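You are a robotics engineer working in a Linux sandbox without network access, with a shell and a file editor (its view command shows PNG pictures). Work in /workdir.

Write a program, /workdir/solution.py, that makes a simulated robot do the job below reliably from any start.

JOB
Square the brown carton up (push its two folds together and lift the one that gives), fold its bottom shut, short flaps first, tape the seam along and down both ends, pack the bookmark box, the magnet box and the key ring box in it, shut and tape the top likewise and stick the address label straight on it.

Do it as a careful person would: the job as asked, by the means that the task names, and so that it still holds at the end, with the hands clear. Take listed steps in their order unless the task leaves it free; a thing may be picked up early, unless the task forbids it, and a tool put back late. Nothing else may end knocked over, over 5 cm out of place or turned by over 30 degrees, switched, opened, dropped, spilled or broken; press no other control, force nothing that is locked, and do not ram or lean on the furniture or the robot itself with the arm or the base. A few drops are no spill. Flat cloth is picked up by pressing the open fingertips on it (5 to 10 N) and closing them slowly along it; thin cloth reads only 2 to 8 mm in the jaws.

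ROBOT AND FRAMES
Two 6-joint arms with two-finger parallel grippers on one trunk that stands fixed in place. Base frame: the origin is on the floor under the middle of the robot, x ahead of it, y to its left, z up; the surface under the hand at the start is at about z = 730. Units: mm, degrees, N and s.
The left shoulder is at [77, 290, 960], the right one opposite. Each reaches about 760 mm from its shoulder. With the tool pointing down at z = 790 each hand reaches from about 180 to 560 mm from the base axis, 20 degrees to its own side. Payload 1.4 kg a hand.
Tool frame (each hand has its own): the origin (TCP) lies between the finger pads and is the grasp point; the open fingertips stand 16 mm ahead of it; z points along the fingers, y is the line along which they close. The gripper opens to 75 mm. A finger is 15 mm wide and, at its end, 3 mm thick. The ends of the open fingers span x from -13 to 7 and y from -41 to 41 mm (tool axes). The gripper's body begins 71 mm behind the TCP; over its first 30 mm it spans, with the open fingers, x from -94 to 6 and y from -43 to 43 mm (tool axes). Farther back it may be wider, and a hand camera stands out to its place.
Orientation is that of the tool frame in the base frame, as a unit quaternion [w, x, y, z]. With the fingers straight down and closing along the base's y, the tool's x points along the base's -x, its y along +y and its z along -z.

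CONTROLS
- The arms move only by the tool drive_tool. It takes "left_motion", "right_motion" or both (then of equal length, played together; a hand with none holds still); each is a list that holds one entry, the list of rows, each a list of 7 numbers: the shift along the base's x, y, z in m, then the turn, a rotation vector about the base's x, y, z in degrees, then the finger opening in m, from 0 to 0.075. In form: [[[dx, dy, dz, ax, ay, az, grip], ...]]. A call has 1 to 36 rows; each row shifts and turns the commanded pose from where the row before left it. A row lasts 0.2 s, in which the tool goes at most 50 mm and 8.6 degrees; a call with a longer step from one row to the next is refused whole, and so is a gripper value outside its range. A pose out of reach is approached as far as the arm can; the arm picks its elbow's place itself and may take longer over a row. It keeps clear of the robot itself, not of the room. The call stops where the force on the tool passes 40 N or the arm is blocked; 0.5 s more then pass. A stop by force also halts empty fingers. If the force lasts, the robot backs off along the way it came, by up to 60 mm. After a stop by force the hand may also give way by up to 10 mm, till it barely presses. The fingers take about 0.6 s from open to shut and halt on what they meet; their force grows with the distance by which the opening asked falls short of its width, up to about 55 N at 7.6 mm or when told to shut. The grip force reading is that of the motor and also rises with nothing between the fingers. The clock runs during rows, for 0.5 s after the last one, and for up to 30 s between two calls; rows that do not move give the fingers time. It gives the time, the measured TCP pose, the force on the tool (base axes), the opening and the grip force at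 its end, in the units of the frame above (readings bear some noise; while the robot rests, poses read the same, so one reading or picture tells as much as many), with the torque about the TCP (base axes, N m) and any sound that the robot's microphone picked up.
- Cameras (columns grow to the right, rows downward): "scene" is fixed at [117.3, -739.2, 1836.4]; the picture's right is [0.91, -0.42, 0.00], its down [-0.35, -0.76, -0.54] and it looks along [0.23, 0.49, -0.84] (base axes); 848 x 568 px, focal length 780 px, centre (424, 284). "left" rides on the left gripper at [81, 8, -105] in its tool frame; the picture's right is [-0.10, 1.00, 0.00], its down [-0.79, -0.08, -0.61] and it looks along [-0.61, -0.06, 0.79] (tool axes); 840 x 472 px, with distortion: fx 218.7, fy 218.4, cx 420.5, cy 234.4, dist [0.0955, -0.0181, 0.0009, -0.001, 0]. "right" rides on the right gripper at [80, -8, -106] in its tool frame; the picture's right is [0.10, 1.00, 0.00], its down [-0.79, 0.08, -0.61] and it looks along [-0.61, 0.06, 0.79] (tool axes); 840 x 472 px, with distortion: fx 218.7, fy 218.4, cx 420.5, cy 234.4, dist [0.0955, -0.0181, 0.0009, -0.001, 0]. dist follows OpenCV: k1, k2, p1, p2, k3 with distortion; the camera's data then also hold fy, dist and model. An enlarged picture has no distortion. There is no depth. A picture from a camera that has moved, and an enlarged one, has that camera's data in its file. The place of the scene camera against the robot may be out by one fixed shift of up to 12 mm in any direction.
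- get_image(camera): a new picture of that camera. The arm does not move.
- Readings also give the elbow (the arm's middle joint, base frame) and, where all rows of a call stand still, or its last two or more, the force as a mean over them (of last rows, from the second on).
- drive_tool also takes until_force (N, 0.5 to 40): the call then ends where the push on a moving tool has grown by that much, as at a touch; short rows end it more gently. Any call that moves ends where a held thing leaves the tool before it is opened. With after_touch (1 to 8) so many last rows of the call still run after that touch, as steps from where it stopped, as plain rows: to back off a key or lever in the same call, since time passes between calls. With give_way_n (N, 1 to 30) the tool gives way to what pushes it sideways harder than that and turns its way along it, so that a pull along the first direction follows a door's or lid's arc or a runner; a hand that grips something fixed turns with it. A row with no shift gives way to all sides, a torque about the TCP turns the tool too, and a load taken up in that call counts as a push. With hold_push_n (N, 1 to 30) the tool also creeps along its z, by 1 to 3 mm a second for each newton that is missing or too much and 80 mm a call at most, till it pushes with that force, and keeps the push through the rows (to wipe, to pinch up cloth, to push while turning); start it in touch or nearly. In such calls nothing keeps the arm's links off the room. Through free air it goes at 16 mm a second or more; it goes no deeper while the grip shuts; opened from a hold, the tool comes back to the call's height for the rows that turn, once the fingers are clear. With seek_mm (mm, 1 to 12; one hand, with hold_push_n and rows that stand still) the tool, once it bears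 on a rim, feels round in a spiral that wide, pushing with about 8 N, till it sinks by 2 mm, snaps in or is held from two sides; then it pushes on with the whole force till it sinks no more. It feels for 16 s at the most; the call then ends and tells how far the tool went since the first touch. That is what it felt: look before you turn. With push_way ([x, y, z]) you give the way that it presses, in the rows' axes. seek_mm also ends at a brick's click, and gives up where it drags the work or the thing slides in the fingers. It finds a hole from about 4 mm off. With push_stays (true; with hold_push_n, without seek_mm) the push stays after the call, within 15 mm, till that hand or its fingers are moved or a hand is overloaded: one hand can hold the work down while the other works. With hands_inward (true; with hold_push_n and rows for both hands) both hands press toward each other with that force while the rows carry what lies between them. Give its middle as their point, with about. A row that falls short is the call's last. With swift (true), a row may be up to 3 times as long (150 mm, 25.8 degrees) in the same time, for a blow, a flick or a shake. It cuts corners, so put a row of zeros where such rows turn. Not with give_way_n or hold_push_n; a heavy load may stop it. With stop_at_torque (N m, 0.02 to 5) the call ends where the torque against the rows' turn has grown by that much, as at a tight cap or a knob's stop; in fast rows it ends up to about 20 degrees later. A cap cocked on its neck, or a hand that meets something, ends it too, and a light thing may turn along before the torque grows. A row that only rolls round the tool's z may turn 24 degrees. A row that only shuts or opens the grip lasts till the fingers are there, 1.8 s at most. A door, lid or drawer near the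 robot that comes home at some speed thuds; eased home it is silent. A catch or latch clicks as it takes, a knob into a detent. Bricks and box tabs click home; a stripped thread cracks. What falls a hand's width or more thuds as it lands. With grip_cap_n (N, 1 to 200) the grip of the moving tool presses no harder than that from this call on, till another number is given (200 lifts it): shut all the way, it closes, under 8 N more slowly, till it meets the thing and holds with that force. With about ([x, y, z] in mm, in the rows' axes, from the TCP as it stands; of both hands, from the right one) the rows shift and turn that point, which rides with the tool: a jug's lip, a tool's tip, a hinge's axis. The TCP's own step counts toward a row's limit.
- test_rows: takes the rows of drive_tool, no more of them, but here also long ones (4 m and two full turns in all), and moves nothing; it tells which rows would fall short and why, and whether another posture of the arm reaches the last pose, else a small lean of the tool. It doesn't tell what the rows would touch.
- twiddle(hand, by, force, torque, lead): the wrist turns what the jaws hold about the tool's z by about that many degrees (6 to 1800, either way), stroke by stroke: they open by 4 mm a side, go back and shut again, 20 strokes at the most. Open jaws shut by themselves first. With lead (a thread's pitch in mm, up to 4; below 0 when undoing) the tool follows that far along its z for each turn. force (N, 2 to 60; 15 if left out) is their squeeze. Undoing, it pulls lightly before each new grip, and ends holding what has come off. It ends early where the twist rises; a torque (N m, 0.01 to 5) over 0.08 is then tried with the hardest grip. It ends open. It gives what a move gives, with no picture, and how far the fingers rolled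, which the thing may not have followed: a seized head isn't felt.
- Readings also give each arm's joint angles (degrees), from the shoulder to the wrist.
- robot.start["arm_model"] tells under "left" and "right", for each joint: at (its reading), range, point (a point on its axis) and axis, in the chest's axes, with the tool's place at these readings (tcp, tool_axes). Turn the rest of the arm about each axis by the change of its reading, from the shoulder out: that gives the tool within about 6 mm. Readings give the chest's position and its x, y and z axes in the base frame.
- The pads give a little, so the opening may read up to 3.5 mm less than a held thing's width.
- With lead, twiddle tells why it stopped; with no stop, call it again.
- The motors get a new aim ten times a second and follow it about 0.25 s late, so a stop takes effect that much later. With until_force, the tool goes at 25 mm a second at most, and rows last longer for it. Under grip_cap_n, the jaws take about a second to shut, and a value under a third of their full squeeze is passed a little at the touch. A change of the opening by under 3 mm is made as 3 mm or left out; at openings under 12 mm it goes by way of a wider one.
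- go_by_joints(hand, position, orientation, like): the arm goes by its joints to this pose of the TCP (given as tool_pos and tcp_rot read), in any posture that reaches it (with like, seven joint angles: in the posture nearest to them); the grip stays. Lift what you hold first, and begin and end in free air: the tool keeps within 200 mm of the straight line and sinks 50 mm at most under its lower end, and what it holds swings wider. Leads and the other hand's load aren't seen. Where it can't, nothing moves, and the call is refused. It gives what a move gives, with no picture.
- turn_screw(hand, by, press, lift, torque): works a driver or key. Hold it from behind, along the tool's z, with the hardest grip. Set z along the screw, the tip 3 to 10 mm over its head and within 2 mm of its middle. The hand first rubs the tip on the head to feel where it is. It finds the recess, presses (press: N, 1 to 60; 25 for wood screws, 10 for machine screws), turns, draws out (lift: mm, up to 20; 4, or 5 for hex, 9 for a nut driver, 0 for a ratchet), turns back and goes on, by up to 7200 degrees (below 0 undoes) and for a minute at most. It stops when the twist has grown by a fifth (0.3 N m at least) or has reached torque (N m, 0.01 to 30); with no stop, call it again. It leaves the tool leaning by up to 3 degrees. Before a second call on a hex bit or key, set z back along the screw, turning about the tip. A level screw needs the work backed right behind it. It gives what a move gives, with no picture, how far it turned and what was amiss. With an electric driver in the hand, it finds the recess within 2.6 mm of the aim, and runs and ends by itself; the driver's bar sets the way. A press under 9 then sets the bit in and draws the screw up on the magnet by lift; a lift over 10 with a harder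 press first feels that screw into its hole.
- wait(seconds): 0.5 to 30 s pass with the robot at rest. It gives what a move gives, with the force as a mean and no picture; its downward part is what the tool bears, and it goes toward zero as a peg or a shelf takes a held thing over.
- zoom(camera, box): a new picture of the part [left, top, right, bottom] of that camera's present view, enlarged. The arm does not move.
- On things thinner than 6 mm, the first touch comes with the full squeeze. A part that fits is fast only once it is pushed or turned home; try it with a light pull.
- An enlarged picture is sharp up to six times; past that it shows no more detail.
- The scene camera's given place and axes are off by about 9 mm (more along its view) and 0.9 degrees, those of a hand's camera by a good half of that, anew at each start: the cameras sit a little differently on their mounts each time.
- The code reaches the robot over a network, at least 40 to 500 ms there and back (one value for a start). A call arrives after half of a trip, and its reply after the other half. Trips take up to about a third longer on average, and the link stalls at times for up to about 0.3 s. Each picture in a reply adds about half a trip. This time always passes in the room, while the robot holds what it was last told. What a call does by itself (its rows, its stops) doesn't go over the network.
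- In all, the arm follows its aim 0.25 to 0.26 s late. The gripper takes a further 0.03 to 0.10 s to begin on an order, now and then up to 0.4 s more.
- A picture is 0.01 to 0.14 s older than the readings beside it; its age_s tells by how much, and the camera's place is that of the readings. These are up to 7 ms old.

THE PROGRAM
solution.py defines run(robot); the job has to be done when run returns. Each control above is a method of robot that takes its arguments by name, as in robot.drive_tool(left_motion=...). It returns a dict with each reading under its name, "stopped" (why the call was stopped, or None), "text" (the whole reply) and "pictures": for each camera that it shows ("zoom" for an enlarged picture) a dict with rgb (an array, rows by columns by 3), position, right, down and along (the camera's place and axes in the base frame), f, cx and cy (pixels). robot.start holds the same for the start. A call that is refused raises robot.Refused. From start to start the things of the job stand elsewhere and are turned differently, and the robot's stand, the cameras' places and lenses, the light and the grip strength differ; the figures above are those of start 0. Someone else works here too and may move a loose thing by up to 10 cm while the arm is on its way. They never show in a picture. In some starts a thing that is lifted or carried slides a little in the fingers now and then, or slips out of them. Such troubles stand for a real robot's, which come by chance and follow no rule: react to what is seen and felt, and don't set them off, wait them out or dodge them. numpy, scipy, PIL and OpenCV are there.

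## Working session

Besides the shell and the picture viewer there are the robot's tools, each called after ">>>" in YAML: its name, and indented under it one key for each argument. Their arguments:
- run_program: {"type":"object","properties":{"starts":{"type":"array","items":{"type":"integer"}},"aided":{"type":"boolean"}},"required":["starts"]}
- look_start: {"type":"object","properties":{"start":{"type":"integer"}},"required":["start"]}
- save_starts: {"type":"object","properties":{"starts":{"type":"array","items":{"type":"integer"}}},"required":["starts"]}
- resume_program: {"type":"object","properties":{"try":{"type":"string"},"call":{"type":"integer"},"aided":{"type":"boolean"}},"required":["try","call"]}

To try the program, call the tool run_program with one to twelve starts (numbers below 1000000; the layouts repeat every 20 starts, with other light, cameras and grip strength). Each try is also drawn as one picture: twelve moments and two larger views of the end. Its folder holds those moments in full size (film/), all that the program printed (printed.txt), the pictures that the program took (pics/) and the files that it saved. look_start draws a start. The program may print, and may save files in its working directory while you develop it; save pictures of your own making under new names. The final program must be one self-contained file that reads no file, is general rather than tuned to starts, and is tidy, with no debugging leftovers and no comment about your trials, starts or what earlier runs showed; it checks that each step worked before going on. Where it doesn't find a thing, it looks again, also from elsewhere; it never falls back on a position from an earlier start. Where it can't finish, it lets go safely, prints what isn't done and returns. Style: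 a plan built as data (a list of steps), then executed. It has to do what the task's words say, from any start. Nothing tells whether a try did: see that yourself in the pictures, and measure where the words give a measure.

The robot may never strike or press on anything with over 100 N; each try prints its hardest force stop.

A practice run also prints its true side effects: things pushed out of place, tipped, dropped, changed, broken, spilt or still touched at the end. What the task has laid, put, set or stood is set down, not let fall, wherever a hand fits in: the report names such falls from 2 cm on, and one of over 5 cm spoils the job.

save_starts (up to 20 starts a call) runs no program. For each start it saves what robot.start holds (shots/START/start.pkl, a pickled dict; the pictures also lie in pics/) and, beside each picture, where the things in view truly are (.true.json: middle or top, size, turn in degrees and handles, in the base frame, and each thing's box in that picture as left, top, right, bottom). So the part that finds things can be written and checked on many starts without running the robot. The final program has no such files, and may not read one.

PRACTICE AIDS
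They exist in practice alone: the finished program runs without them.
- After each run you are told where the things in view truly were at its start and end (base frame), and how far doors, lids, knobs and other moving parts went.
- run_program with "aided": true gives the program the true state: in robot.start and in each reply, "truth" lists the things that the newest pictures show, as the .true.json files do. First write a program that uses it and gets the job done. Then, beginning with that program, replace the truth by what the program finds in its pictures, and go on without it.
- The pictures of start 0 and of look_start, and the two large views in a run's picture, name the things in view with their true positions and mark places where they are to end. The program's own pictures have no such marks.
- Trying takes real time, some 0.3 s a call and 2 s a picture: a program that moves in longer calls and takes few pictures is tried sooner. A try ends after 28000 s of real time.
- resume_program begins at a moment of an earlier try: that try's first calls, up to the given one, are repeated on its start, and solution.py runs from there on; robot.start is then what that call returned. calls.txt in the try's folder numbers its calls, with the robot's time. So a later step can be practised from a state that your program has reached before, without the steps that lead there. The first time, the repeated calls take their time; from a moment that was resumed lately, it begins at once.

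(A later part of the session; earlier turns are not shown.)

```bash
cd /workdir/dev; for i in $(seq 55); do pgrep -f dry5 >/dev/null || break; sleep 10; done; cat /tmp/m5bA.txt /tmp/m5bB.txt | awk '{print $3}' | sort | uniq -c; cat /tmp/m5bA.txt /tmp/m5bB.txt | sort -n | grep -v "clean\|none" | grep -v " ok .*slide" | sed "s/can't be taken where it lies/hemmed/g" | cut -c1-220; ./bld
```

```text
      2 FAIL
    412 clean
     36 ok
485 L5 FAIL 27s 1:SLIP magn[423, -93]-29 | 13:the bookmark box hemmed. | 13:no room to slide the bookmark box free.
545 L5 FAIL 28s 14:SLIP magn[400, 187]9 | 14:the magnet box hemmed. | slide key r a0 15deg,21mm | 14:no room to slide the magnet box free.
```

>>> run_program:
  starts: [402,409,415,501,503,504,505,506]
  aided: true

```text
start 402: the program ran to its end; ended at 1388 s after 780 calls; force stops 0; side effects: none; picture: runs/112_start402/film.png
truly, at the start (base frame, mm): brown carton middle [471.0, -127.0, 732.0], turned -101.0 degrees; bookmark box middle [405.0, 201.0, 742.0], turned -27.0 degrees; brown carton inside top [427.0, -119.0, 813.0], turned -101.0 degrees; magnet box middle [498.0, 89.0, 746.0], turned 7.0 degrees; key ring box middle [310.0, 8.0, 744.0], turned -177.0 degrees; address label middle [671.0, 44.0, 805.0], turned -61.0 degrees; brown carton front bottom flap middle [381.0, -110.0, 732.0], turned to 0.0 degrees (shut 90.0, open 0.0); brown carton left bottom flap middle [391.0, -81.0, 738.0], turned to 0.0 degrees (shut 90.0, open 0.0); brown carton back bottom flap middle [351.0, -267.0, 741.0], turned to 0.0 degrees (shut 90.0, open 0.0); brown carton left wall middle [476.0, -98.0, 738.0], turned to 2.0 degrees (shut 90.0, open 0.0); brown carton right bottom flap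 middle [350.0, -298.0, 735.0], turned to -0.0 degrees (shut 90.0, open 0.0); brown carton back wall middle [441.0, -284.0, 741.0], turned to 178.0 degrees (shut 90.0, open 0.0); brown carton right wall middle [436.0, -314.0, 735.0], turned to 2.0 degrees (shut 90.0, open 0.0); chipboard gift tag middle [340.0, 590.0, 761.0], turned -7.0 degrees; chipboard gift tag middle [170.0, 590.0, 761.0], turned 6.0 degrees; brown carton front top flap middle [561.0, -144.0, 732.0], turned to 0.0 degrees (shut 90.0, open 0.0)
truly, at the end (base frame, mm): brown carton middle [480.0, -75.0, 782.0], turned -38.0 degrees; address label middle [454.0, -118.0, 835.0], turned -128.0 degrees; chipboard gift tag middle [170.0, 590.0, 761.0], turned 6.0 degrees; chipboard gift tag middle [340.0, 590.0, 761.0], turned -7.0 degrees; ink pad middle [50.0, 720.0, 768.0], turned 90.0 degrees; kitchen scale middle [310.0, 760.0, 769.0], turned 0.0 degrees; teal tape gun middle [487.0, -530.0, 759.0], turned 6.0 degrees; brown carton back wall middle [383.0, -207.0, 782.0], turned to 91.8 degrees (shut 90.0, open 0.0); brown carton back top flap middle [408.0, -175.0, 833.0], turned to 90.2 degrees (shut 90.0, open 0.0)
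truly, parts that move: brown carton front bottom flap turns from 90 (shut) to 0 (open) degrees: 0 at the start, -0.5 to 90.3 on the way, 90 at the end; brown carton left bottom flap turns from 90 (shut) to 0 (open) degrees: 0 at the start, -0.3 to 136.3 on the way, 89.7 at the end; brown carton back bottom flap turns from 90 (shut) to 0 (open) degrees: 0 at the start, -10.3 to 90.3 on the way, 90 at the end; brown carton left wall turns from 90 (shut) to 0 (open) degrees: 2 at the start, 2 to 130.2 on the way, 88.2 at the end; brown carton right bottom flap turns from 90 (shut) to 0 (open) degrees: -0 at the start, -0.2 to 138.6 on the way, 89.7 at the end; brown carton back wall turns from 90 (shut) to 0 (open) degrees: 178 at the start, 49.8 to 178 on the way, 91.8 at the end; brown carton right wall turns from 90 (shut) to 0 (open) degrees: 2 at the start, 2 to 130.2 on the way, 88.2 at the end; brown carton front top flap turns from 90 (shut) to 0 (open) degrees: 0 at the start, -0.8 to 90.3 on the way, 90.3 at the end

start 409: the program ran to its end; ended at 999 s after 496 calls; force stops 0; side effects: none; picture: runs/112_start409/film.png
truly, at the start (base frame, mm): brown carton middle [399.0, -212.0, 732.0], turned -83.0 degrees; bookmark box middle [338.0, 107.0, 742.0], turned -168.0 degrees; brown carton inside top [355.0, -217.0, 813.0], turned -83.0 degrees; magnet box middle [382.0, -41.0, 746.0], turned 1.0 degrees; key ring box middle [235.0, -62.0, 744.0], turned 22.0 degrees; address label middle [558.0, 3.0, 805.0], turned -88.0 degrees; brown carton front bottom flap middle [309.0, -223.0, 732.0], turned to 0.0 degrees (shut 90.0, open 0.0); brown carton left bottom flap middle [309.0, -192.0, 738.0], turned to 0.0 degrees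 (shut 90.0, open 0.0); brown carton left wall middle [396.0, -182.0, 738.0], turned to 2.0 degrees (shut 90.0, open 0.0); brown carton back bottom flap middle [328.0, -381.0, 741.0], turned to 0.0 degrees (shut 90.0, open 0.0); brown carton back wall middle [419.0, -370.0, 741.0], turned to 178.0 degrees (shut 90.0, open 0.0); brown carton right bottom flap middle [335.0, -411.0, 735.0], turned to -0.0 degrees (shut 90.0, open 0.0); brown carton right wall middle [422.0, -400.0, 735.0], turned to 2.0 degrees (shut 90.0, open 0.0); brown carton left top flap middle [483.0, -171.0, 738.0], turned to 0.0 degrees (shut 90.0, open 0.0); brown carton front top flap middle [490.0, -201.0, 732.0], turned to 0.0 degrees (shut 90.0, open 0.0); brown carton back top flap middle [509.0, -359.0, 741.0], turned to 0.0 degrees (shut 90.0, open 0.0)
truly, at the end (base frame, mm): brown carton middle [385.0, -351.0, 861.0], turned -39.0 degrees; bookmark box middle [271.0, 171.0, 742.0], turned -179.0 degrees; brown carton inside top [436.0, -287.0, 906.0], turned -39.0 degrees; magnet box middle [435.0, 170.0, 746.0], turned 0.0 degrees; address label middle [558.0, 3.0, 805.0], turned -88.0 degrees; chipboard gift tag middle [240.0, 540.0, 761.0], turned -7.0 degrees; kitchen scale tare button middle [265.0, 624.0, 779.0], slid to -0.0 (shut 0.0, open 2.0); brown carton front bottom flap middle [410.0, -319.0, 912.0], turned to 90.4 degrees (shut 90.0, open 0.0); brown carton left bottom flap middle [382.0, -245.0, 908.0], turned to 90.1 degrees (shut 90.0, open 0.0); kitchen scale middle [210.0, 710.0, 769.0], turned 0.0 degrees; brown carton front top flap middle [384.0, -351.0, 770.0], turned to -0.2 degrees (shut 90.0, open 0.0); brown carton right bottom flap middle [494.0,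 -332.0, 908.0], turned to 90.9 degrees (shut 90.0, open 0.0); brown carton left wall middle [351.0, -218.0, 861.0], turned to 88.1 degrees (shut 90.0, open 0.0); brown carton back bottom flap middle [466.0, -258.0, 912.0], turned to 90.3 degrees (shut 90.0, open 0.0); brown carton right wall middle [525.0, -359.0, 861.0], turned to 88.1 degrees (shut 90.0, open 0.0); brown carton left top flap middle [351.0, -218.0, 774.0], turned to -0.4 degrees (shut 90.0, open 0.0)
truly, parts that move: brown carton front bottom flap turns from 90 (shut) to 0 (open) degrees: 0 at the start, -0.2 to 90.4 on the way, 90.4 at the end; brown carton left bottom flap turns from 90 (shut) to 0 (open) degrees: 0 at the start, 0 to 133.2 on the way, 90.1 at the end; brown carton left wall turns from 90 (shut) to 0 (open) degrees: 2 at the start, 2 to 130.8 on the way, 88.1 at the end; brown carton back bottom flap turns from 90 (shut) to 0 (open) degrees: 0 at the start, -7.1 to 90.3 on the way, 90.3 at the end; brown carton back wall turns from 90 (shut) to 0 (open) degrees: 178 at the start, 49.2 to 178 on the way, 91.9 at the end; brown carton right bottom flap turns from 90 (shut) to 0 (open) degrees: -0 at the start, -0.2 to 139.1 on the way, 90.9 at the end; brown carton right wall turns from 90 (shut) to 0 (open) degrees: 2 at the start, 2 to 130.8 on the way, 88.1 at the end; brown carton left top flap turns from 90 (shut) to 0 (open) degrees: 0 at the start, -0.4 to 0 on the way, -0.4 at the end

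start 415: the program ran to its end; ended at 1580 s after 909 calls; force stops 0; side effects: none; picture: runs/112_start415/film.png
truly, at the start (base frame, mm): brown carton middle [500.0, -220.0, 732.0], turned -90.0 degrees; bookmark box middle [479.0, 127.0, 742.0], turned 170.0 degrees; brown carton inside top [455.0, -220.0, 813.0], turned -90.0 degrees; magnet box middle [533.0, -39.0, 746.0], turned -101.0 degrees; key ring box middle [432.0, 20.0, 744.0], turned 178.0 degrees; address label middle [675.0, 20.0, 805.0], turned -90.0 degrees; brown carton left bottom flap middle [413.0, -190.0, 738.0], turned to 0.0 degrees (shut 90.0, open 0.0); brown carton front bottom flap middle [409.0, -220.0, 732.0], turned to 0.0 degrees (shut 90.0, open 0.0); chipboard gift tag middle [220.0, 540.0, 761.0], turned 6.0 degrees; brown carton left wall middle [500.0, -190.0, 738.0], turned to 2.0 degrees (shut 90.0, open 0.0); chipboard gift tag middle [390.0, 540.0, 761.0], turned -7.0 degrees; brown carton back bottom flap middle [409.0, -380.0, 741.0], turned to 0.0 degrees (shut 90.0, open 0.0); kitchen scale tare button middle [415.0, 624.0, 779.0], slid to -0.0 (shut 0.0, open 2.0); brown carton back wall middle [500.0, -380.0, 741.0], turned to 178.0 degrees (shut 90.0, open 0.0); brown carton left top flap middle [587.0, -190.0, 738.0], turned to 0.0 degrees (shut 90.0, open 0.0); brown carton front top flap middle [591.0, -220.0, 732.0], turned to 0.0 degrees (shut 90.0, open 0.0)
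truly, at the end (base frame, mm): brown carton middle [481.0, -33.0, 782.0], turned -43.0 degrees; address label middle [462.0, -75.0, 835.0], turned -134.0 degrees
truly, parts that move: brown carton left bottom flap turns from 90 (shut) to 0 (open) degrees: 0 at the start, -0.8 to 135.6 on the way, 89.7 at the end; brown carton front bottom flap turns from 90 (shut) to 0 (open) degrees: 0 at the start, -2.2 to 90.3 on the way, 90 at the end; brown carton left wall turns from 90 (shut) to 0 (open) degrees: 2 at the start, 2 to 131.1 on the way, 87.6 at the end; brown carton back bottom flap turns from 90 (shut) to 0 (open) degrees: 0 at the start, -8.2 to 90.3 on the way, 90 at the end; kitchen scale tare button slides from 0 (shut) to 2 (open) mm: -0 at the start, -0 to -0 on the way, -0 at the end; brown carton back wall turns from 90 (shut) to 0 (open) degrees: 178 at the start, 48.9 to 178 on the way, 92.4 at the end; brown carton left top flap turns from 90 (shut) to 0 (open) degrees: 0 at the start, -1.5 to 134.7 on the way, 90 at the end; brown carton front top flap turns from 90 (shut) to 0 (open) degrees: 0 at the start, -1.3 to 90.3 on the way, 90.3 at the end

start 501: the program ran to its end; ended at 1376 s after 803 calls; force stops 0; side effects: none; picture: runs/112_start501/film.png
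truly, at the start (base frame, mm): brown carton middle [322.0, -190.0, 732.0], turned -129.0 degrees; bookmark box middle [321.0, 203.0, 742.0], turned 0.0 degrees; brown carton inside top [287.0, -162.0, 813.0], turned -129.0 degrees; magnet box middle [349.0, 119.0, 746.0], turned -173.0 degrees; key ring box middle [222.0, 60.0, 744.0], turned 163.0 degrees; address label middle [515.0, 87.0, 805.0], turned -108.0 degrees; chipboard gift tag middle [190.0, 590.0, 761.0], turned -7.0 degrees; brown carton left wall middle [341.0, -167.0, 738.0], turned to 2.0 degrees (shut 90.0, open 0.0); brown carton left top flap middle [409.0, -221.0, 738.0], turned to 0.0 degrees (shut 90.0, open 0.0); brown carton front top flap middle [393.0, -247.0, 732.0], turned to 0.0 degrees (shut 90.0, open 0.0); brown carton back wall middle [222.0, -315.0, 741.0], turned to 178.0 degrees (shut 90.0, open 0.0); brown carton left bottom flap middle [272.0, -112.0, 738.0], turned to 0.0 degrees (shut 90.0, open 0.0); kitchen scale tare button middle [215.0, 674.0, 779.0], slid to -0.0 (shut 0.0, open 2.0); brown carton back top flap middle [293.0, -372.0, 741.0], turned to 0.0 degrees (shut 90.0, open 0.0); brown carton front bottom flap middle [251.0, -133.0, 732.0], turned to 0.0 degrees (shut 90.0, open 0.0); brown carton back bottom flap middle [151.0, -258.0, 741.0], turned to 0.0 degrees (shut 90.0, open 0.0)
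truly, at the end (base frame, mm): brown carton middle [422.0, -168.0, 782.0], turned -64.0 degrees; address label middle [386.0, -195.0, 835.0], turned -153.0 degrees; teal tape gun middle [362.0, -616.0, 759.0], turned 13.0 degrees; brown carton right top flap middle [380.0, -270.0, 829.0], turned to 90.0 degrees (shut 90.0, open 0.0); brown carton back top flap middle [313.0, -226.0, 833.0], turned to 90.2 degrees (shut 90.0, open 0.0); brown carton back wall middle [277.0, -244.0, 782.0], turned to 91.4 degrees (shut 90.0, open 0.0); brown carton right wall middle [399.0, -306.0, 782.0], turned to 88.6 degrees (shut 90.0, open 0.0); brown carton front top flap middle [385.0, -186.0, 833.0], turned to 90.3 degrees (shut 90.0, open 0.0); brown carton left top flap middle [318.0, -142.0, 829.0], turned to 90.0 degrees (shut 90.0, open 0.0)
truly, parts that move: brown carton left wall turns from 90 (shut) to 0 (open) degrees: 2 at the start, 2 to 122.6 on the way, 88.6 at the end; brown carton left top flap turns from 90 (shut) to 0 (open) degrees: 0 at the start, -0.7 to 130.6 on the way, 90 at the end; brown carton front top flap turns from 90 (shut) to 0 (open) degrees: 0 at the start, -0.4 to 90.3 on the way, 90.3 at the end; brown carton back wall turns from 90 (shut) to 0 (open) degrees: 178 at the start, 57.4 to 178 on the way, 91.4 at the end; brown carton left bottom flap turns from 90 (shut) to 0 (open) degrees: 0 at the start, 0 to 133.9 on the way, 89.7 at the end; kitchen scale tare button slides from 0 (shut) to 2 (open) mm: -0 at the start, -0 to -0 on the way, -0 at the end; brown carton back top flap turns from 90 (shut) to 0 (open) degrees: 0 at the start, -11.1 to 90.3 on the way, 90.2 at the end; brown carton front bottom flap turns from 90 (shut)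 to 0 (open) degrees: 0 at the start, -1.5 to 90.3 on the way, 90 at the end

start 503: the program ran to its end; ended at 1413 s after 837 calls; force stops 0; side effects: none; picture: runs/112_start503/film.png
truly, at the start (base frame, mm): brown carton middle [402.0, -186.0, 732.0], turned -97.0 degrees; bookmark box middle [434.0, 127.0, 742.0], turned 64.0 degrees; brown carton inside top [358.0, -181.0, 813.0], turned -97.0 degrees; magnet box middle [391.0, -8.0, 746.0], turned 178.0 degrees; key ring box middle [268.0, 52.0, 744.0], turned 111.0 degrees; address label middle [547.0, 82.0, 805.0], turned -87.0 degrees; brown carton left wall middle [406.0, -156.0, 738.0], turned to 2.0 degrees (shut 90.0, open 0.0); brown carton front bottom flap middle [312.0, -175.0, 732.0], turned to 0.0 degrees (shut 90.0, open 0.0); brown carton back wall middle [383.0, -345.0, 741.0], turned to 178.0 degrees (shut 90.0, open 0.0); brown carton left bottom flap middle [319.0, -145.0, 738.0], turned to 0.0 degrees (shut 90.0, open 0.0); brown carton back bottom flap middle [292.0, -334.0, 741.0], turned to 0.0 degrees (shut 90.0, open 0.0); brown carton front top flap middle [493.0, -197.0, 732.0], turned to 0.0 degrees (shut 90.0, open 0.0); brown carton left top flap middle [493.0, -167.0, 738.0], turned to 0.0 degrees (shut 90.0, open 0.0); brown carton right wall middle [379.0, -375.0, 735.0], turned to 2.0 degrees (shut 90.0, open 0.0); brown carton back top flap middle [473.0, -356.0, 741.0], turned to 0.0 degrees (shut 90.0, open 0.0); brown carton right bottom flap middle [292.0, -364.0, 735.0], turned to -0.0 degrees (shut 90.0, open 0.0)
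truly, at the end (base frame, mm): brown carton middle [472.0, -79.0, 782.0], turned -48.0 degrees; address label middle [444.0, -114.0, 835.0], turned -138.0 degrees; teal tape gun middle [357.0, -544.0, 759.0], turned 24.0 degrees; brown carton back wall middle [354.0, -193.0, 782.0], turned to 92.3 degrees (shut 90.0, open 0.0); brown carton back top flap middle [385.0, -166.0, 833.0], turned to 90.2 degrees (shut 90.0, open 0.0)
truly, parts that move: brown carton left wall turns from 90 (shut) to 0 (open) degrees: 2 at the start, 2 to 123.9 on the way, 87.7 at the end; brown carton front bottom flap turns from 90 (shut) to 0 (open) degrees: 0 at the start, -1.5 to 90.3 on the way, 90 at the end; brown carton back wall turns from 90 (shut) to 0 (open) degrees: 178 at the start, 56.1 to 178 on the way, 92.3 at the end; brown carton left bottom flap turns from 90 (shut) to 0 (open) degrees: 0 at the start, -0.3 to 134.8 on the way, 89.7 at the end; brown carton back bottom flap turns from 90 (shut) to 0 (open) degrees: 0 at the start, -7 to 90.3 on the way, 90 at the end; brown carton front top flap turns from 90 (shut) to 0 (open) degrees: 0 at the start, -1.2 to 90.3 on the way, 90.3 at the end; brown carton left top flap turns from 90 (shut) to 0 (open) degrees: 0 at the start, -0.5 to 122.2 on the way, 90 at the end; brown carton right wall turns from 90 (shut) to 0 (open) degrees: 2 at the start, 2 to 123.9 on the way, 87.7 at the end

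start 504: the program ran to its end; ended at 1929 s after 999 calls; force stops 0; side effects: none; picture: runs/112_start504/film.png
truly, at the start (base frame, mm): brown carton middle [379.0, -208.0, 732.0], turned -102.0 degrees; bookmark box middle [258.0, 106.0, 742.0], turned -116.0 degrees; brown carton inside top [336.0, -199.0, 813.0], turned -102.0 degrees; magnet box middle [443.0, 44.0, 746.0], turned 67.0 degrees; key ring box middle [224.0, -41.0, 744.0], turned 67.0 degrees; address label middle [553.0, 64.0, 805.0], turned -77.0 degrees; brown carton front bottom flap middle [290.0, -189.0, 732.0], turned to 0.0 degrees (shut 90.0, open 0.0); brown carton left bottom flap middle [300.0, -161.0, 738.0], turned to 0.0 degrees (shut 90.0, open 0.0); brown carton left wall middle [386.0, -179.0, 738.0], turned to 2.0 degrees (shut 90.0, open 0.0); brown carton back bottom flap middle [256.0, -345.0, 741.0], turned to 0.0 degrees (shut 90.0, open 0.0); brown carton back wall middle [345.0, -365.0, 741.0], turned to 178.0 degrees (shut 90.0, open 0.0); brown carton right bottom flap middle [254.0, -376.0, 735.0], turned to -0.0 degrees (shut 90.0, open 0.0); brown carton right wall middle [339.0, -394.0, 735.0], turned to 2.0 degrees (shut 90.0, open 0.0); brown carton left top flap middle [471.0, -197.0, 738.0], turned to 0.0 degrees (shut 90.0, open 0.0); brown carton front top flap middle [468.0, -228.0, 732.0], turned to 0.0 degrees (shut 90.0, open 0.0); brown carton back top flap middle [435.0, -384.0, 741.0], turned to 0.0 degrees (shut 90.0, open 0.0)
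truly, at the end (base frame, mm): brown carton middle [451.0, -136.0, 782.0], turned -54.0 degrees; address label middle [419.0, -165.0, 835.0], turned -145.0 degrees; kitchen scale middle [210.0, 710.0, 769.0], turned 0.0 degrees; teal tape gun middle [349.0, -661.0, 759.0], turned 19.0 degrees; brown carton back top flap middle [355.0, -213.0, 833.0], turned to 90.2 degrees (shut 90.0, open 0.0); brown carton back wall middle [322.0, -237.0, 782.0], turned to 92.2 degrees (shut 90.0, open 0.0); brown carton right top flap middle [427.0, -245.0, 829.0], turned to 90.0 degrees (shut 90.0, open 0.0); brown carton right wall middle [452.0, -277.0, 782.0], turned to 87.8 degrees (shut 90.0, open 0.0)
truly, parts that move: brown carton front bottom flap turns from 90 (shut) to 0 (open) degrees: 0 at the start, -1.3 to 90.3 on the way, 90 at the end; brown carton left bottom flap turns from 90 (shut) to 0 (open) degrees: 0 at the start, -0.9 to 135.3 on the way, 89.7 at the end; brown carton left wall turns from 90 (shut) to 0 (open) degrees: 2 at the start, 2 to 131 on the way, 87.8 at the end; brown carton back bottom flap turns from 90 (shut) to 0 (open) degrees: 0 at the start, -9.1 to 90.3 on the way, 90 at the end; brown carton back wall turns from 90 (shut) to 0 (open) degrees: 178 at the start, 49 to 178 on the way, 92.2 at the end; brown carton right bottom flap turns from 90 (shut) to 0 (open) degrees: -0 at the start, -0 to 138 on the way, 89.7 at the end; brown carton right wall turns from 90 (shut) to 0 (open) degrees: 2 at the start, 2 to 131 on the way, 87.8 at the end; brown carton left top flap turns from 90 (shut) to 0 (open) degrees: 0 at the start, -0.3 to 134.7 on the way, 90 at the end

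start 505: the program ran to its end; ended at 1568 s after 721 calls; force stops 0; side effects: none; picture: runs/112_start505/film.png
truly, at the start (base frame, mm): brown carton middle [334.0, -268.0, 732.0], turned -97.0 degrees; bookmark box middle [234.0, -16.0, 742.0], turned 101.0 degrees; brown carton inside top [290.0, -263.0, 813.0], turned -97.0 degrees; magnet box middle [324.0, -22.0, 746.0], turned 102.0 degrees; key ring box middle [281.0, 121.0, 744.0], turned 172.0 degrees; address label middle [431.0, 93.0, 805.0], turned -87.0 degrees; brown carton back wall middle [313.0, -427.0, 741.0], turned to 178.0 degrees (shut 90.0, open 0.0); brown carton back bottom flap middle [223.0, -415.0, 741.0], turned to 0.0 degrees (shut 90.0, open 0.0); brown carton front bottom flap middle [243.0, -257.0, 732.0], turned to 0.0 degrees (shut 90.0, open 0.0); brown carton left wall middle [338.0, -239.0, 738.0], turned to 2.0 degrees (shut 90.0, open 0.0); brown carton left bottom flap middle [251.0, -227.0, 738.0], turned to 0.0 degrees (shut 90.0, open 0.0); brown carton right wall middle [309.0, -457.0, 735.0], turned to 2.0 degrees (shut 90.0, open 0.0); brown carton right bottom flap middle [223.0, -446.0, 735.0], turned to -0.0 degrees (shut 90.0, open 0.0); brown carton back top flap middle [404.0, -439.0, 741.0], turned to 0.0 degrees (shut 90.0, open 0.0); brown carton front top flap middle [425.0, -280.0, 732.0], turned to 0.0 degrees (shut 90.0, open 0.0); brown carton left top flap middle [425.0, -250.0, 738.0], turned to 0.0 degrees (shut 90.0, open 0.0)
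truly, at the end (base frame, mm): brown carton middle [449.0, -116.0, 782.0], turned -56.0 degrees; address label middle [417.0, -144.0, 836.0], turned -145.0 degrees; kitchen scale middle [210.0, 710.0, 769.0], turned 0.0 degrees; rubber stamp middle [-60.0, 535.0, 797.0], turned 0.0 degrees; teal tape gun middle [371.0, -655.0, 759.0], turned 2.0 degrees; ink pad middle [-50.0, 670.0, 768.0], turned 90.0 degrees; brown carton back top flap middle [351.0, -189.0, 833.0], turned to 90.2 degrees (shut 90.0, open 0.0); brown carton back wall middle [317.0, -212.0, 782.0], turned to 92.0 degrees (shut 90.0, open 0.0); brown carton right top flap middle [422.0, -224.0, 829.0], turned to 90.0 degrees (shut 90.0, open 0.0); brown carton right wall middle [446.0, -257.0, 782.0], turned to 88.0 degrees (shut 90.0, open 0.0)
truly, parts that move: brown carton back wall turns from 90 (shut) to 0 (open) degrees: 178 at the start, 48.3 to 178 on the way, 92 at the end; brown carton back bottom flap turns from 90 (shut) to 0 (open) degrees: 0 at the start, -7.8 to 90.3 on the way, 90 at the end; brown carton front bottom flap turns from 90 (shut) to 0 (open) degrees: 0 at the start, -1.2 to 90.3 on the way, 90.1 at the end; brown carton left wall turns from 90 (shut) to 0 (open) degrees: 2 at the start, 2 to 131.7 on the way, 88 at the end; brown carton left bottom flap turns from 90 (shut) to 0 (open) degrees: 0 at the start, 0 to 133.6 on the way, 89.7 at the end; brown carton right wall turns from 90 (shut) to 0 (open) degrees: 2 at the start, 2 to 131.7 on the way, 88 at the end; brown carton right bottom flap turns from 90 (shut) to 0 (open) degrees: -0 at the start, -0.1 to 137.8 on the way, 89.7 at the end; brown carton back top flap turns from 90 (shut) to 0 (open) degrees: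 0 at the start, -8.1 to 90.3 on the way, 90.2 at the end

start 506: the program ran to its end; ended at 1732 s after 847 calls; force stops 0; side effects: none; picture: runs/112_start506/film.png
truly, at the start (base frame, mm): brown carton middle [291.0, -191.0, 732.0], turned -95.0 degrees; bookmark box middle [311.0, 157.0, 742.0], turned -92.0 degrees; brown carton inside top [246.0, -187.0, 813.0], turned -95.0 degrees; magnet box middle [414.0, 62.0, 746.0], turned -60.0 degrees; key ring box middle [244.0, 4.0, 744.0], turned 1.0 degrees; address label middle [529.0, 66.0, 805.0], turned -96.0 degrees; chipboard gift tag middle [240.0, 590.0, 761.0], turned -7.0 degrees; brown carton back wall middle [276.0, -350.0, 741.0], turned to 178.0 degrees (shut 90.0, open 0.0); kitchen scale tare button middle [265.0, 674.0, 779.0], slid to -0.0 (shut 0.0, open 2.0); brown carton left wall middle [294.0, -161.0, 738.0], turned to 2.0 degrees (shut 90.0, open 0.0); brown carton back top flap middle [367.0, -359.0, 741.0], turned to 0.0 degrees (shut 90.0, open 0.0); brown carton front top flap middle [382.0, -199.0, 732.0], turned to 0.0 degrees (shut 90.0, open 0.0); brown carton left top flap middle [381.0, -169.0, 738.0], turned to 0.0 degrees (shut 90.0, open 0.0); brown carton back bottom flap middle [185.0, -342.0, 741.0], turned to 0.0 degrees (shut 90.0, open 0.0); brown carton front bottom flap middle [200.0, -183.0, 732.0], turned to 0.0 degrees (shut 90.0, open 0.0); brown carton left bottom flap middle [207.0, -153.0, 738.0], turned to 0.0 degrees (shut 90.0, open 0.0)
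truly, at the end (base frame, mm): brown carton middle [460.0, -88.0, 782.0], turned -49.0 degrees; address label middle [431.0, -119.0, 835.0], turned -140.0 degrees; brown carton back wall middle [341.0, -200.0, 782.0], turned to 92.0 degrees (shut 90.0, open 0.0); brown carton back top flap middle [372.0, -173.0, 833.0], turned to 90.2 degrees (shut 90.0, open 0.0); teal tape gun middle [480.0, -603.0, 759.0], turned 3.0 degrees; brown carton right top flap middle [447.0, -198.0, 829.0], turned to 90.0 degrees (shut 90.0, open 0.0)
truly, parts that move: brown carton back wall turns from 90 (shut) to 0 (open) degrees: 178 at the start, 57.8 to 178 on the way, 92 at the end; kitchen scale tare button slides from 0 (shut) to 2 (open) mm: -0 at the start, -0 to -0 on the way, -0 at the end; brown carton left wall turns from 90 (shut) to 0 (open) degrees: 2 at the start, 2 to 122.2 on the way, 88 at the end; brown carton back top flap turns from 90 (shut) to 0 (open) degrees: 0 at the start, -7.3 to 90.3 on the way, 90.2 at the end; brown carton front top flap turns from 90 (shut) to 0 (open) degrees: 0 at the start, -0.4 to 90.3 on the way, 90.3 at the end; brown carton left top flap turns from 90 (shut) to 0 (open) degrees: 0 at the start, -0.8 to 122.5 on the way, 90 at the end; brown carton back bottom flap turns from 90 (shut) to 0 (open) degrees: 0 at the start, -9.3 to 90.3 on the way, 90 at the end; brown carton front bottom flap turns from 90 (shut) to 0 (open) degrees: 0 at the start, -1.2 to 90.3 on the way, 90 at the end
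```

```bash
cd /workdir/dev; ./S 112 | cut -c1-230; cat /tmp/m5b.txt | awk '{print $3}' | sort | uniq -c; grep FAIL /tmp/m5b.txt | sed "s/can't be taken where it lies/hemmed/g" | cut -c1-220
```

```text
112_start402: last step 25 done cpu 100 rej 2
    About to set the boxes aside: the key ring box has moved.
112_start409: last step 8 FAILED cpu 244 rej 63
    Trying to tape the bottom: stopped in row 4 (right hand): the held thing left the tool.
    Trying to tape the bottom: the carton can't be found.
    Trying to tape the bottom: the carton can't be found.
    Trying to tape the bottom: the carton can't be found.
    Trying to tape the bottom: the carton can't be found.
    Trying to tape the bottom: the carton can't be found.
    Trying to tape the bottom: the carton can't be found.
    Trying to tape the bottom: the carton can't be found.
112_start415: last step 25 done cpu 193 rej 20
    Trying to tape the bottom: stopped in row 26 (right hand): the held thing left the tool.
    Trying to tape the bottom: the tape gun's handle is not between the fingers.
    Trying to tape the bottom: the tape gun's handle is not between the fingers.
    Trying to pack the magnet box: something stopped the magnet box on its way into the carton.
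    Trying to put the tape gun back: the tape gun is not where it was to be set down.
112_start501: last step 25 done cpu 146 rej 4
112_start503: last step 25 done cpu 125 rej 2
    Trying to tape the bottom: stopped in row 11 (right hand): the held thing left the tool.
    Trying to pack the key ring box: stopped in row 6 (right hand): the held thing left the tool.
112_start504: last step 25 done cpu 173 rej 63
    About to set the boxes aside: the bookmark box has moved.
    Trying to stand it on its bottom: stopped in row 5 (left hand): the held thing left the tool.
    Trying to stand it on its bottom: the carton can't be found.
    Trying to stand it on its bottom: the carton can't be found.
    Trying to stand it on its bottom: the carton can't be found.
    Trying to stand it on its bottom: the carton can't be found.
    Trying to stand it on its bottom: the carton can't be found.
    About to stand it on its bottom: the carton has moved.
112_start505: last step 25 done cpu 113 rej 0
112_start506: last step 25 done cpu 139 rej 0
    About to square the carton up: the carton has moved.
    About to square the carton up: the carton has moved.
      3 FAIL
    548 clean
     49 ok
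485 L5 FAIL 27s 1:SLIP magn[423, -93]-29 | 13:the bookmark box hemmed. | 13:no room to slide the bookmark box free.
545 L5 FAIL 28s 14:SLIP magn[400, 187]9 | 14:the magnet box hemmed. | slide key r a0 15deg,21mm | 14:no room to slide the magnet box free.
843 L3 FAIL 14s 14:SLIP magn[674, -55]-5 | 14:the magnet box hemmed. | 14:no room to slide the magnet box free.
```

```bash
cd /workdir/dev; W=190 ./T 112_start409 8 | head -62
```

```text
== 8 tape the bottom
  see tape p62 m0.72/1170 [327,-608,759] y36 err[-6,0,0] 0.2 REJECTED
  see tape p62 m0.72/1170 [327,-608,759] y36 err[-6,0,0] 0.2 REJECTED
  see tape p63 m0.75/2340 [328,-608,759] y36 err[-5,0,0] 0.3 
  see tape p64 m0.86/891 [327,-608,759] y35 err[-6,0,0] -0.6 
#279 pick_gun/m R[312,-639,794] F[0,1,1] g60 
#282 pick_gun/m R[312,-640,743] F[0,0,0] g60 
#285 pick_gun/g R[313,-640,744] F[-1,-1,0] g22 
#286 tape/m R[315,-640,825] F[0,0,-5] g22 
#287 tape/t R[546,-279,1119] F[0,1,-4] g22 c[395,-122,861] w88 b:90,90,90,90
  load tape p66 shift[-2.7, 2.9, 2.2] turn[-0.2, 3.8, -0.6] err[-7, 0, 3] 28.4
#291 lay_tape/m L[351,-59,911] F[-2,0,13] g39 d[-17,23,-22] 
#292 roll/m R[3,-164,-25] F[0,-1,-4] g22 
#293 roll/m R[2,-152,-42] F[-2,1,-6] g22 
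#294 roll/m R[1,-136,-44] F[1,0,-4] g22 
#295 roll/m R[2,-128,-43] F[1,0,-4] g22 
#296 roll/m R[3,-114,-44] F[4,-7,-3] g22 d[-18,20,0] c[396,-122,861] w88 b:90,90,90,90 t:0,0,-1,2 >> heard: rip
#297 roll/m R[0,-114,-27] F[4,-5,-5] g22 d[-18,20,2]  >> heard: rip
#298 roll/m R[1,-114,-8] F[3,-5,-6] g22 d[-18,20,1] c[395,-122,861] w88 b:90,90,90,90 t:0,0,-1,2 >> heard: rip
#299 climb/m R[1,-116,3] F[3,-2,-3] g22 c[396,-122,861] w88 b:90,90,90,90
#300 climb/m R[4,-111,9] F[2,-1,-2] g22 
#301 climb/m R[4,-111,11] F[2,0,-1] g22 
#302 climb/m R[5,-107,14] F[2,-1,-3] g22 
#303 roll/m R[-2,-92,14] F[0,-2,1] g22  >> heard: rip
#304 roll/m R[-2,-61,15] F[-1,0,1] g22  >> heard: rip
#305 roll/m R[-2,-26,16] F[0,0,0] g22  >> heard: rip
#306 roll/m R[1,1,16] F[1,0,3] g22  >> heard: rip
#307 lay_tape/m L[353,-57,917] F[0,1,-1] g40 
#308 lay_tape/m L[459,-23,956] F[-2,1,-1] g0 
#309 roll/m R[-2,34,15] F[2,0,3] g22 c[394,-122,861] w88 b:90,90,90,90 t:0,0,-1,1 >> heard: rip
#310 roll/m R[-2,59,15] F[0,-2,2] g22  >> heard: rip
#311 roll/m R[-2,82,14] F[0,-2,0] g22  >> heard: rip
#312 roll/m R[-1,103,13] F[0,-2,1] g22  >> heard: rip
#313 lay_tape/m L[424,-68,922] F[0,0,1] g0 
#314 lay_tape/m L[424,-64,907] F[0,0,17] g0 d[-27,29,-44] 
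#315 roll/m R[2,120,12] F[0,-1,-2] g22  >> heard: rip
#316 roll/m R[6,152,3] F[0,-2,-4] g22 
#317 roll/m R[-1,133,2] F[0,-1,-4] g22 
#318 roll/m R[0,133,-9] F[0,0,-3] g22 
#319 roll/m L[423,-65,905] F[-1,1,20] g0 d[-34,34,-47] R[-1,123,-15] F[-5,6,-3] g22 d[10,-27,8] c[398,-126,861] w88 b:90,90,90,90 t:0,0,-1,1 >> heard: rip
#320 roll/m L[422,-65,906] F[0,-1,19] g0 d[-35,34,-47] R[-1,122,-25] F[-4,6,-2] g22 d[9,-30,6]  >> heard: rip
#321 roll/m L[420,-65,906] F[-1,0,20] g0 d[-34,36,-48] R[-10,110,-33] F[-5,5,-5] g22 d[8,-29,10] c[405,-138,861] w88 b:90,90,90,90
#322 roll/m L[419,-66,905] F[0,-1,21] g0 d[-33,37,-48] R[-7,109,-40] F[-4,5,-4] g22 d[9,-31,8] c[406,-139,861] w88 b:90,90,90,90 t:0,0,-1,-0 >> heard: rip
#323 roll/m L[423,-68,908] F[0,1,18] g0 d[-27,32,-45] R[1,137,-45] F[0,-1,-4] g22 
#324 lay_tape/m L[426,-67,986] F[-1,0,-1] g0 
#327 roll/m R[0,155,-42] F[0,2,-4] g22 
#328 roll/m R[3,175,-40] F[0,2,-4] g22 
#329 roll/m R[3,190,-40] F[0,2,-3] g22 
#330 roll/m R[2,201,-41] F[1,2,-4] g22  >> heard: snap
#331 roll/m R[1,210,-40] F[1,2,-3] g22 
#332 roll/m R[0,220,-41] F[1,1,-4] g22 
#333 roll/m R[1,232,-39] F[-1,-2,-5] g22 
#334 roll/m R[1,241,-40] F[0,-1,-4] g22 
#335 roll/m R[3,242,42] F[-1,-1,-6] g22 
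#336 put_back/t R[341,37,1154] F[-1,-2,-1] g0 c[417,-218,861] w88 b:90,90,90,90 t:0,0,-1,-0 >> heard: thud  4: the held thing left the tool
PRINT Trying to tape the bottom:  4: the held thing left the tool.
#337 free_hands:3529 
#338 back_off/m R[298,15,1221] F[0,-1,-2] g25 
  see tape p67 m0.66/882 [359,130,759] y-10 err[99,213,-20] -4.3 REJECTED
  see tape p68 m0.47/1557 [204,169,778] y-163 err[-56,252,-1] 22.8 REJECTED
  see tape p69 m0.52/2376 [190,193,778] y-168 err[-70,276,-1] 18.3 REJECTED
  see tape p70 m0.55/3177 [189,194,778] y-168 err[-71,277,-1] 18.0 REJECTED
```

```bash
cd /workdir/dev; W=170 ./T 112_start504 12 | awk 'NR<=34 || NR>=66' | head -64
```

```text
== 12 stand it on its bottom
  see carton p86 m0.95/1760 [362,-268,813] y-110 err[0,-3,0]~1 sh91 fl[0,0,0,-1] 
#456 raise_carton/m L[330,-118,908] F[0,2,1] g62 
#459 raise_carton/m L[343,-171,889] F[1,0,1] g45 
#460 raise_carton/g L[344,-172,892] F[0,-1,1] g14 c[360,-266,814] w88 b:90,90,90,90
#461 raise_carton/m L[335,-171,926] F[1,0,-2] g3 c[361,-240,824] w88 b:90,90,90,90 t:0,0,1,-3 >>  5: the held thing left the tool
PRINT Trying to stand it on its bottom:  5: the held thing left the tool.
#462 free_hands:3529 
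#463 back_off/m L[328,-123,983] F[0,0,-2] g28 c[338,-151,848] w88 b:90,90,90,90
  see carton p87 m0.83/1072 [285,-228,813] y-135 err[8,-12,4]~54 sh90 fl[0,0,0,-1] 
  see carton p88 m0.31/1744 [264,-229,813] y-136 err[-13,-13,4]~54 sh89 fl[-1,0,0,-1] REJECTED
  see carton p89 m0.70/1120 [271,-242,813] y-135 err[-6,-26,4]~54 sh89 fl[-6,0,0,-1] REJECTED
  see carton p89 m0.65/1408 [273,-245,816] y-132 err[-3,-30,7]~54 sh86 fl[0,0,0,-1] REJECTED
  see carton p90 m0.48/2832 [272,-242,816] y-135 err[-6,-25,7]~54 sh95 fl[2,0,0,-1] REJECTED
  see carton p90 m0.51/2496 [264,-249,813] y-130 err[-13,-32,4]~54 sh92 fl[0,0,0,-1] REJECTED
  see carton p91 m0.49/3632 [279,-236,816] y-135 err[0,-18,7]~54 sh95 fl[2,0,0,-1] REJECTED
  see carton p91 m0.49/3552 [276,-250,813] y-138 err[-1,-33,4]~54 sh91 fl[0,0,0,-1] REJECTED
  see carton p92 m0.51/4544 [278,-236,816] y-135 err[0,-18,7]~54 sh95 fl[2,0,0,-1] REJECTED
  see carton p92 m0.51/4320 [276,-250,813] y-136 err[0,-34,4]~54 sh90 fl[0,0,0,-1] REJECTED
  see carton p93 m0.51/6416 [270,-236,817] y-139 err[-8,-18,8]~54 sh95 fl[-3,0,0,-1] REJECTED
  see carton p93 m0.45/6944 [276,-254,813] y-132 err[-1,-37,4]~54 sh92 fl[0,0,0,-1] REJECTED
  see carton p94 m0.49/7312 [270,-236,817] y-139 err[-8,-18,8]~54 sh95 fl[-3,0,0,-1] REJECTED
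  see carton p94 m0.43/7936 [276,-254,813] y-132 err[-1,-37,4]~54 sh92 fl[0,0,0,-1] REJECTED
  see carton p95 m0.45/9152 [270,-238,815] y-139 err[-8,-20,6]~54 sh94 fl[-6,0,0,-1] REJECTED
  see carton p95 m0.45/8080 [263,-235,813] y-134 err[-14,-18,4]~54 sh92 fl[0,0,0,-1] REJECTED
PRINT Trying to stand it on its bottom: the carton can't be found.
#486 free_hands:3529 
#487 back_off/m L[344,-22,978] F[-2,2,-2] g75 
  see carton p96 m0.70/1536 [277,-218,813] y-140 err[1,-1,4]~54 sh89 fl[0,0,0,-1] REJECTED
  see carton p97 m0.66/2880 [288,-225,813] y-136 err[12,-9,4]~54 sh89 fl[0,0,0,-1] REJECTED
  see carton p98 m0.55/4944 [311,-215,813] y-155 err[34,1,4]~54 sh90 fl[0,0,0,-1] REJECTED
  see carton p99 m0.54/5664 [311,-215,813] y-155 err[35,1,4]~54 sh90 fl[0,0,0,-1] REJECTED
  see carton p100 m0.55/5488 [283,-219,814] y-136 err[5,-2,4]~54 sh93 fl[0,0,0,-1] REJECTED
  see carton p101 m0.53/5440 [280,-220,813] y-139 err[3,-4,4]~54 sh91 fl[0,0,0,-1] REJECTED
  see carton p120 m0.53/5808 [282,-218,813] y-136 err[5,-1,4]~54 sh92 fl[0,0,0,-1] REJECTED
PRINT Trying to stand it on its bottom: the carton can't be found.
#561 free_hands:3529 
#562 back_off/m R[294,-565,1000] F[-1,1,0] g74 
  see carton p121 m0.72/1584 [289,-226,813] y-135 err[13,-10,4]~54 sh89 fl[0,0,0,-1] REJECTED
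  see carton p122 m0.66/2720 [279,-217,813] y-138 err[4,-2,4]~54 sh88 fl[0,0,0,-1] REJECTED
  see carton p123 m0.60/4016 [282,-217,813] y-136 err[5,-1,4]~54 sh90 fl[0,0,0,-1] REJECTED
  see carton p124 m0.59/4784 [282,-219,813] y-137 err[5,-2,4]~54 sh91 fl[0,0,0,-1] REJECTED
  see carton p125 m0.58/5456 [282,-219,813] y-137 err[5,-2,4]~54 sh92 fl[0,0,0,-1] REJECTED
  see carton p126 m0.57/5696 [282,-219,813] y-137 err[5,-2,4]~54 sh92 fl[0,0,0,-1] REJECTED
  see carton p127 m0.57/5696 [282,-219,813] y-137 err[5,-2,4]~54 sh92 fl[0,0,0,-1] REJECTED
  see carton p128 m0.57/5696 [282,-219,813] y-137 err[5,-2,4]~54 sh92 fl[0,0,0,-1] REJECTED
PRINT Trying to stand it on its bottom: the carton can't be found.
#582 free_hands:3529 
#583 back_off/m R[290,-567,999] F[0,-1,0] g74 
  see carton p129 m0.74/1616 [290,-226,813] y-136 err[14,-10,4]~54 sh89 fl[0,0,0,-1] REJECTED
  see carton p130 m0.68/2736 [289,-226,813] y-136 err[13,-10,4]~54 sh89 fl[0,0,0,-1] REJECTED
  see carton p131 m0.62/3920 [281,-217,813] y-136 err[4,-1,4]~54 sh90 fl[0,0,0,-1] REJECTED
  see carton p132 m0.66/4640 [276,-221,813] y-135 err[-1,-5,4]~54 sh91 fl[0,0,0,-1] 
  see carton p133 m0.46/1744 [258,-224,813] y-136 err[-19,-8,4]~54 sh89 fl[2,0,0,-1] REJECTED
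  see carton p134 m0.78/992 [265,-237,813] y-136 err[-12,-21,4]~54 sh91 fl[-6,0,0,-1] 
PRINT About to stand it on its bottom: the carton has moved.
  see carton p135 m0.39/1792 [261,-232,814] y-135 err[-15,-17,4]~54 sh87 fl[-6,0,0,-1] REJECTED
  see carton p136 m0.79/880 [266,-231,813] y-137 err[-12,-14,4]~54 sh92 fl[-6,0,0,-1] 
#608 raise_carton/m L[307,-84,906] F[0,1,0] g63 
#610 raise_carton/m L[307,-140,894] F[6,2,2] g44 d[-14,2,-5] c[300,-206,783] w88 b:90,90,90,90
#611 raise_carton/g L[300,-139,895] F[4,2,2] g0 c[306,-212,786] w88 b:90,90,90,90
#612 raise_carton/m L[299,-146,952] F[-1,0,-1] g0 c[283,-252,782] w88 b:90,90,90,90
#613 raise_carton/m L[314,-159,888] F[-1,2,0] g0 c[283,-252,782] w88 b:90,90,90,90
#614 raise_carton/m L[314,-160,871] F[1,0,1] g0 c[284,-250,784] w88 b:90,90,90,90
```

```bash
cd /workdir/dev; sed -n '/^def standing_places/,$p' ../fin/h_open.py; W=170 ./T 112_start504 12 | tail -n +97 | head -40; cat sf.py | head -20; python3 sf.py 112_start504:87 112_start504:89 112_start504:96 112_start504:136 112_start409:67 112_start409:68
```

```text
def standing_places(job, shear):
    """Free places for the carton to be raised to, from where both hands can take it."""
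    upright = Carton(vec(0, 0, 0), np.eye(3), shear).resting()
    for yaw, (x, y) in itertools.product((35, 25, 15), nearest_first(both_ways(20, 5), both_ways(30, 3))):
        place = upright.placed(vec(380 + x, -90 + y, 0), yaw - 0.8 * max(shear - 68, 0))
        if carton_ease(job, [over_shorts(place), short_pinch(place)], [place], 15) > 15:
            yield place
    raise Trouble("there is no room to stand the carton")


def raising(carton, stand, along, skew, dip, side):
    """The places of a carton that is raised onto its far end, each with the aim of the hand on its upper flap."""
    start = carton.on_flap("far", 0, 48, along)
    pin = (start - carton.centre) @ carton.rotation
    end, way = stand.at(*pin), []
    for tilt, share, lift in RAISING:
        turn = rz(carton.yaw + wrap(stand.yaw - carton.yaw, -60 * (side < 0)) * share)
        place = replace(carton, rotation=turn @ ry(tilt - 90)).resting()
        point = at_height(start + (end - start) * tilt / 90, place.at(*pin)[2] + lift)
        way.append((replace(place, centre=point - place.rotation @ pin),
                    Aim(point, turn @ ry(max(tilt, dip)) @ sideways(skew, 0, side), 0.0)))
    return way


def raisings(carton, stand, few=False):
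    pinches = itertools.product(*(((20, 35), (30, 60), (-30, -60)) if few
                                  else ((20, 28, 35, 45), (30, 60, 0), (-45, -30, -65, -15))))
    return (raising(carton, stand, along, skew, dip, 1) for dip, along, skew in pinches)


def before_flap(aim):
    return aim.back(65).up(10).gripping(62.0)


def off_flap(place, aim):
    turn = rz(place.yaw)
    return Aim(aim.tcp + 37 * UP, turn @ ry(-15) @ turn.T @ aim.rotation, 40.0)


def raising_ease(job, way, floor, hand=LEFT):
    (lying, first), last = way[0], way[-1]
    moments = [{hand: before_flap(first)}, {hand: first.gripping(50.0), "at": lying}, {hand: off_flap(*last)}]
    return carton_ease(job, moments + [{hand: aim} for _, aim in way[1:]], [place for place, _ in way[3::2]], floor)


def raise_carton(job, hand, ways):
    """Stands the lying carton on its far end; ways gives the options for a carton."""
    rig = job.rig

    def chosen():
        return choose(ways(job.carton), lambda way, floor: raising_ease(job, way, floor, hand), "stand the carton up", enough=14)

    job.park(OTHER[hand])
    job.approach(CARTON, {hand: before_flap(chosen()[0][1])}, ["shear", "far"])
    places, aims = zip(*chosen())
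    rig.move({hand: aims[0].back(55).gripping(62.0)})
    rig.settle(hand)
    rig.move({hand: aims[0].gripping(62.0)}, {hand: aims[0].gripping(45.0)}, speed=15)
    rig.grip([hand], 0.0, 7)
    rig.move(*({hand: aim} for aim in aims[1:4]), speed=9)
    rig.move(*({hand: aim} for aim in aims[4:]), speed=15, grip_cap_n=30)
    rig.move({hand: aims[-1].up(-18)}, speed=4)
    job.carton = places[-1].resting()
    rig.grip([hand], 40.0)
    rig.move({hand: off_flap(places[-1], aims[-1])}, loose=True)


def stand_up(job):
    """Stands the carton on its top flaps, so that its bottom is up."""
    if not job.carton.upright:
        stands = list(itertools.islice(standing_places(job, job.carton.shear), 4))
        raise_carton(job, LEFT, lambda carton: (way for stand in stands for way in raisings(carton, stand)))
    job.find(CARTON, RIGHT, SIDES, {"x": 21, "y": 21, "yaw": 12, "shear": 12})
#616 raise_carton/m L[312,-160,925] F[0,0,1] g40 c[296,-238,782] w88 b:90,90,90,90
  see carton p137 m0.49/2128 [430,-180,783] y14 err[117,14,1]~87 sh92 fl[-4,2,-4,-3] REJECTED
  see carton p137 m0.99/1392 [295,-238,783] y13 err[-1,-1,1]~1 sh92 fl[1,-2,-6,2] 
== 12 done call 621 cpu 66
"""sf.py RUN:PIC[:N] ... : a fit's edge samples over its last N views; green = borne out"""
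from off import *
ims=[]
for a in sys.argv[1:]:
    r,p,*n=a.split(':'); p=int(p); d=obj(r,f'fit{p:03d}'); t=d['fit'].thing
    others=ROBOT_BODY+[b for k,o in d['things'].items() if k not in (d['name'],'table','unknown') for b in o.blocks()]
    for v in shots(r,range(p-int((n or [1])[0])+1,p+1)):
        P,T=edge_points(t,edge_samples(t,6)); px,nm,sc=in_picture(v,P,T); use=v.shows(P,px)&(sc>.15)&~hidden(v.centre,P,t.screens()+others)
        im=v.rgb.copy()
        if use.any():
            for q,s in zip(px[use],edge_offsets(v,px[use],nm[use],2)[1]): cv2.circle(im,tuple(np.round(q).astype(int).tolist()),1,(0,255,0) if s>.33 else (255,0,0),-1)
        cv2.putText(im,f'{a} {v.hand} {d["fit"].match:.2f}',(3,14),0,.5,(255,255,255)); ims.append(im)
save(tile(ims,2))
```

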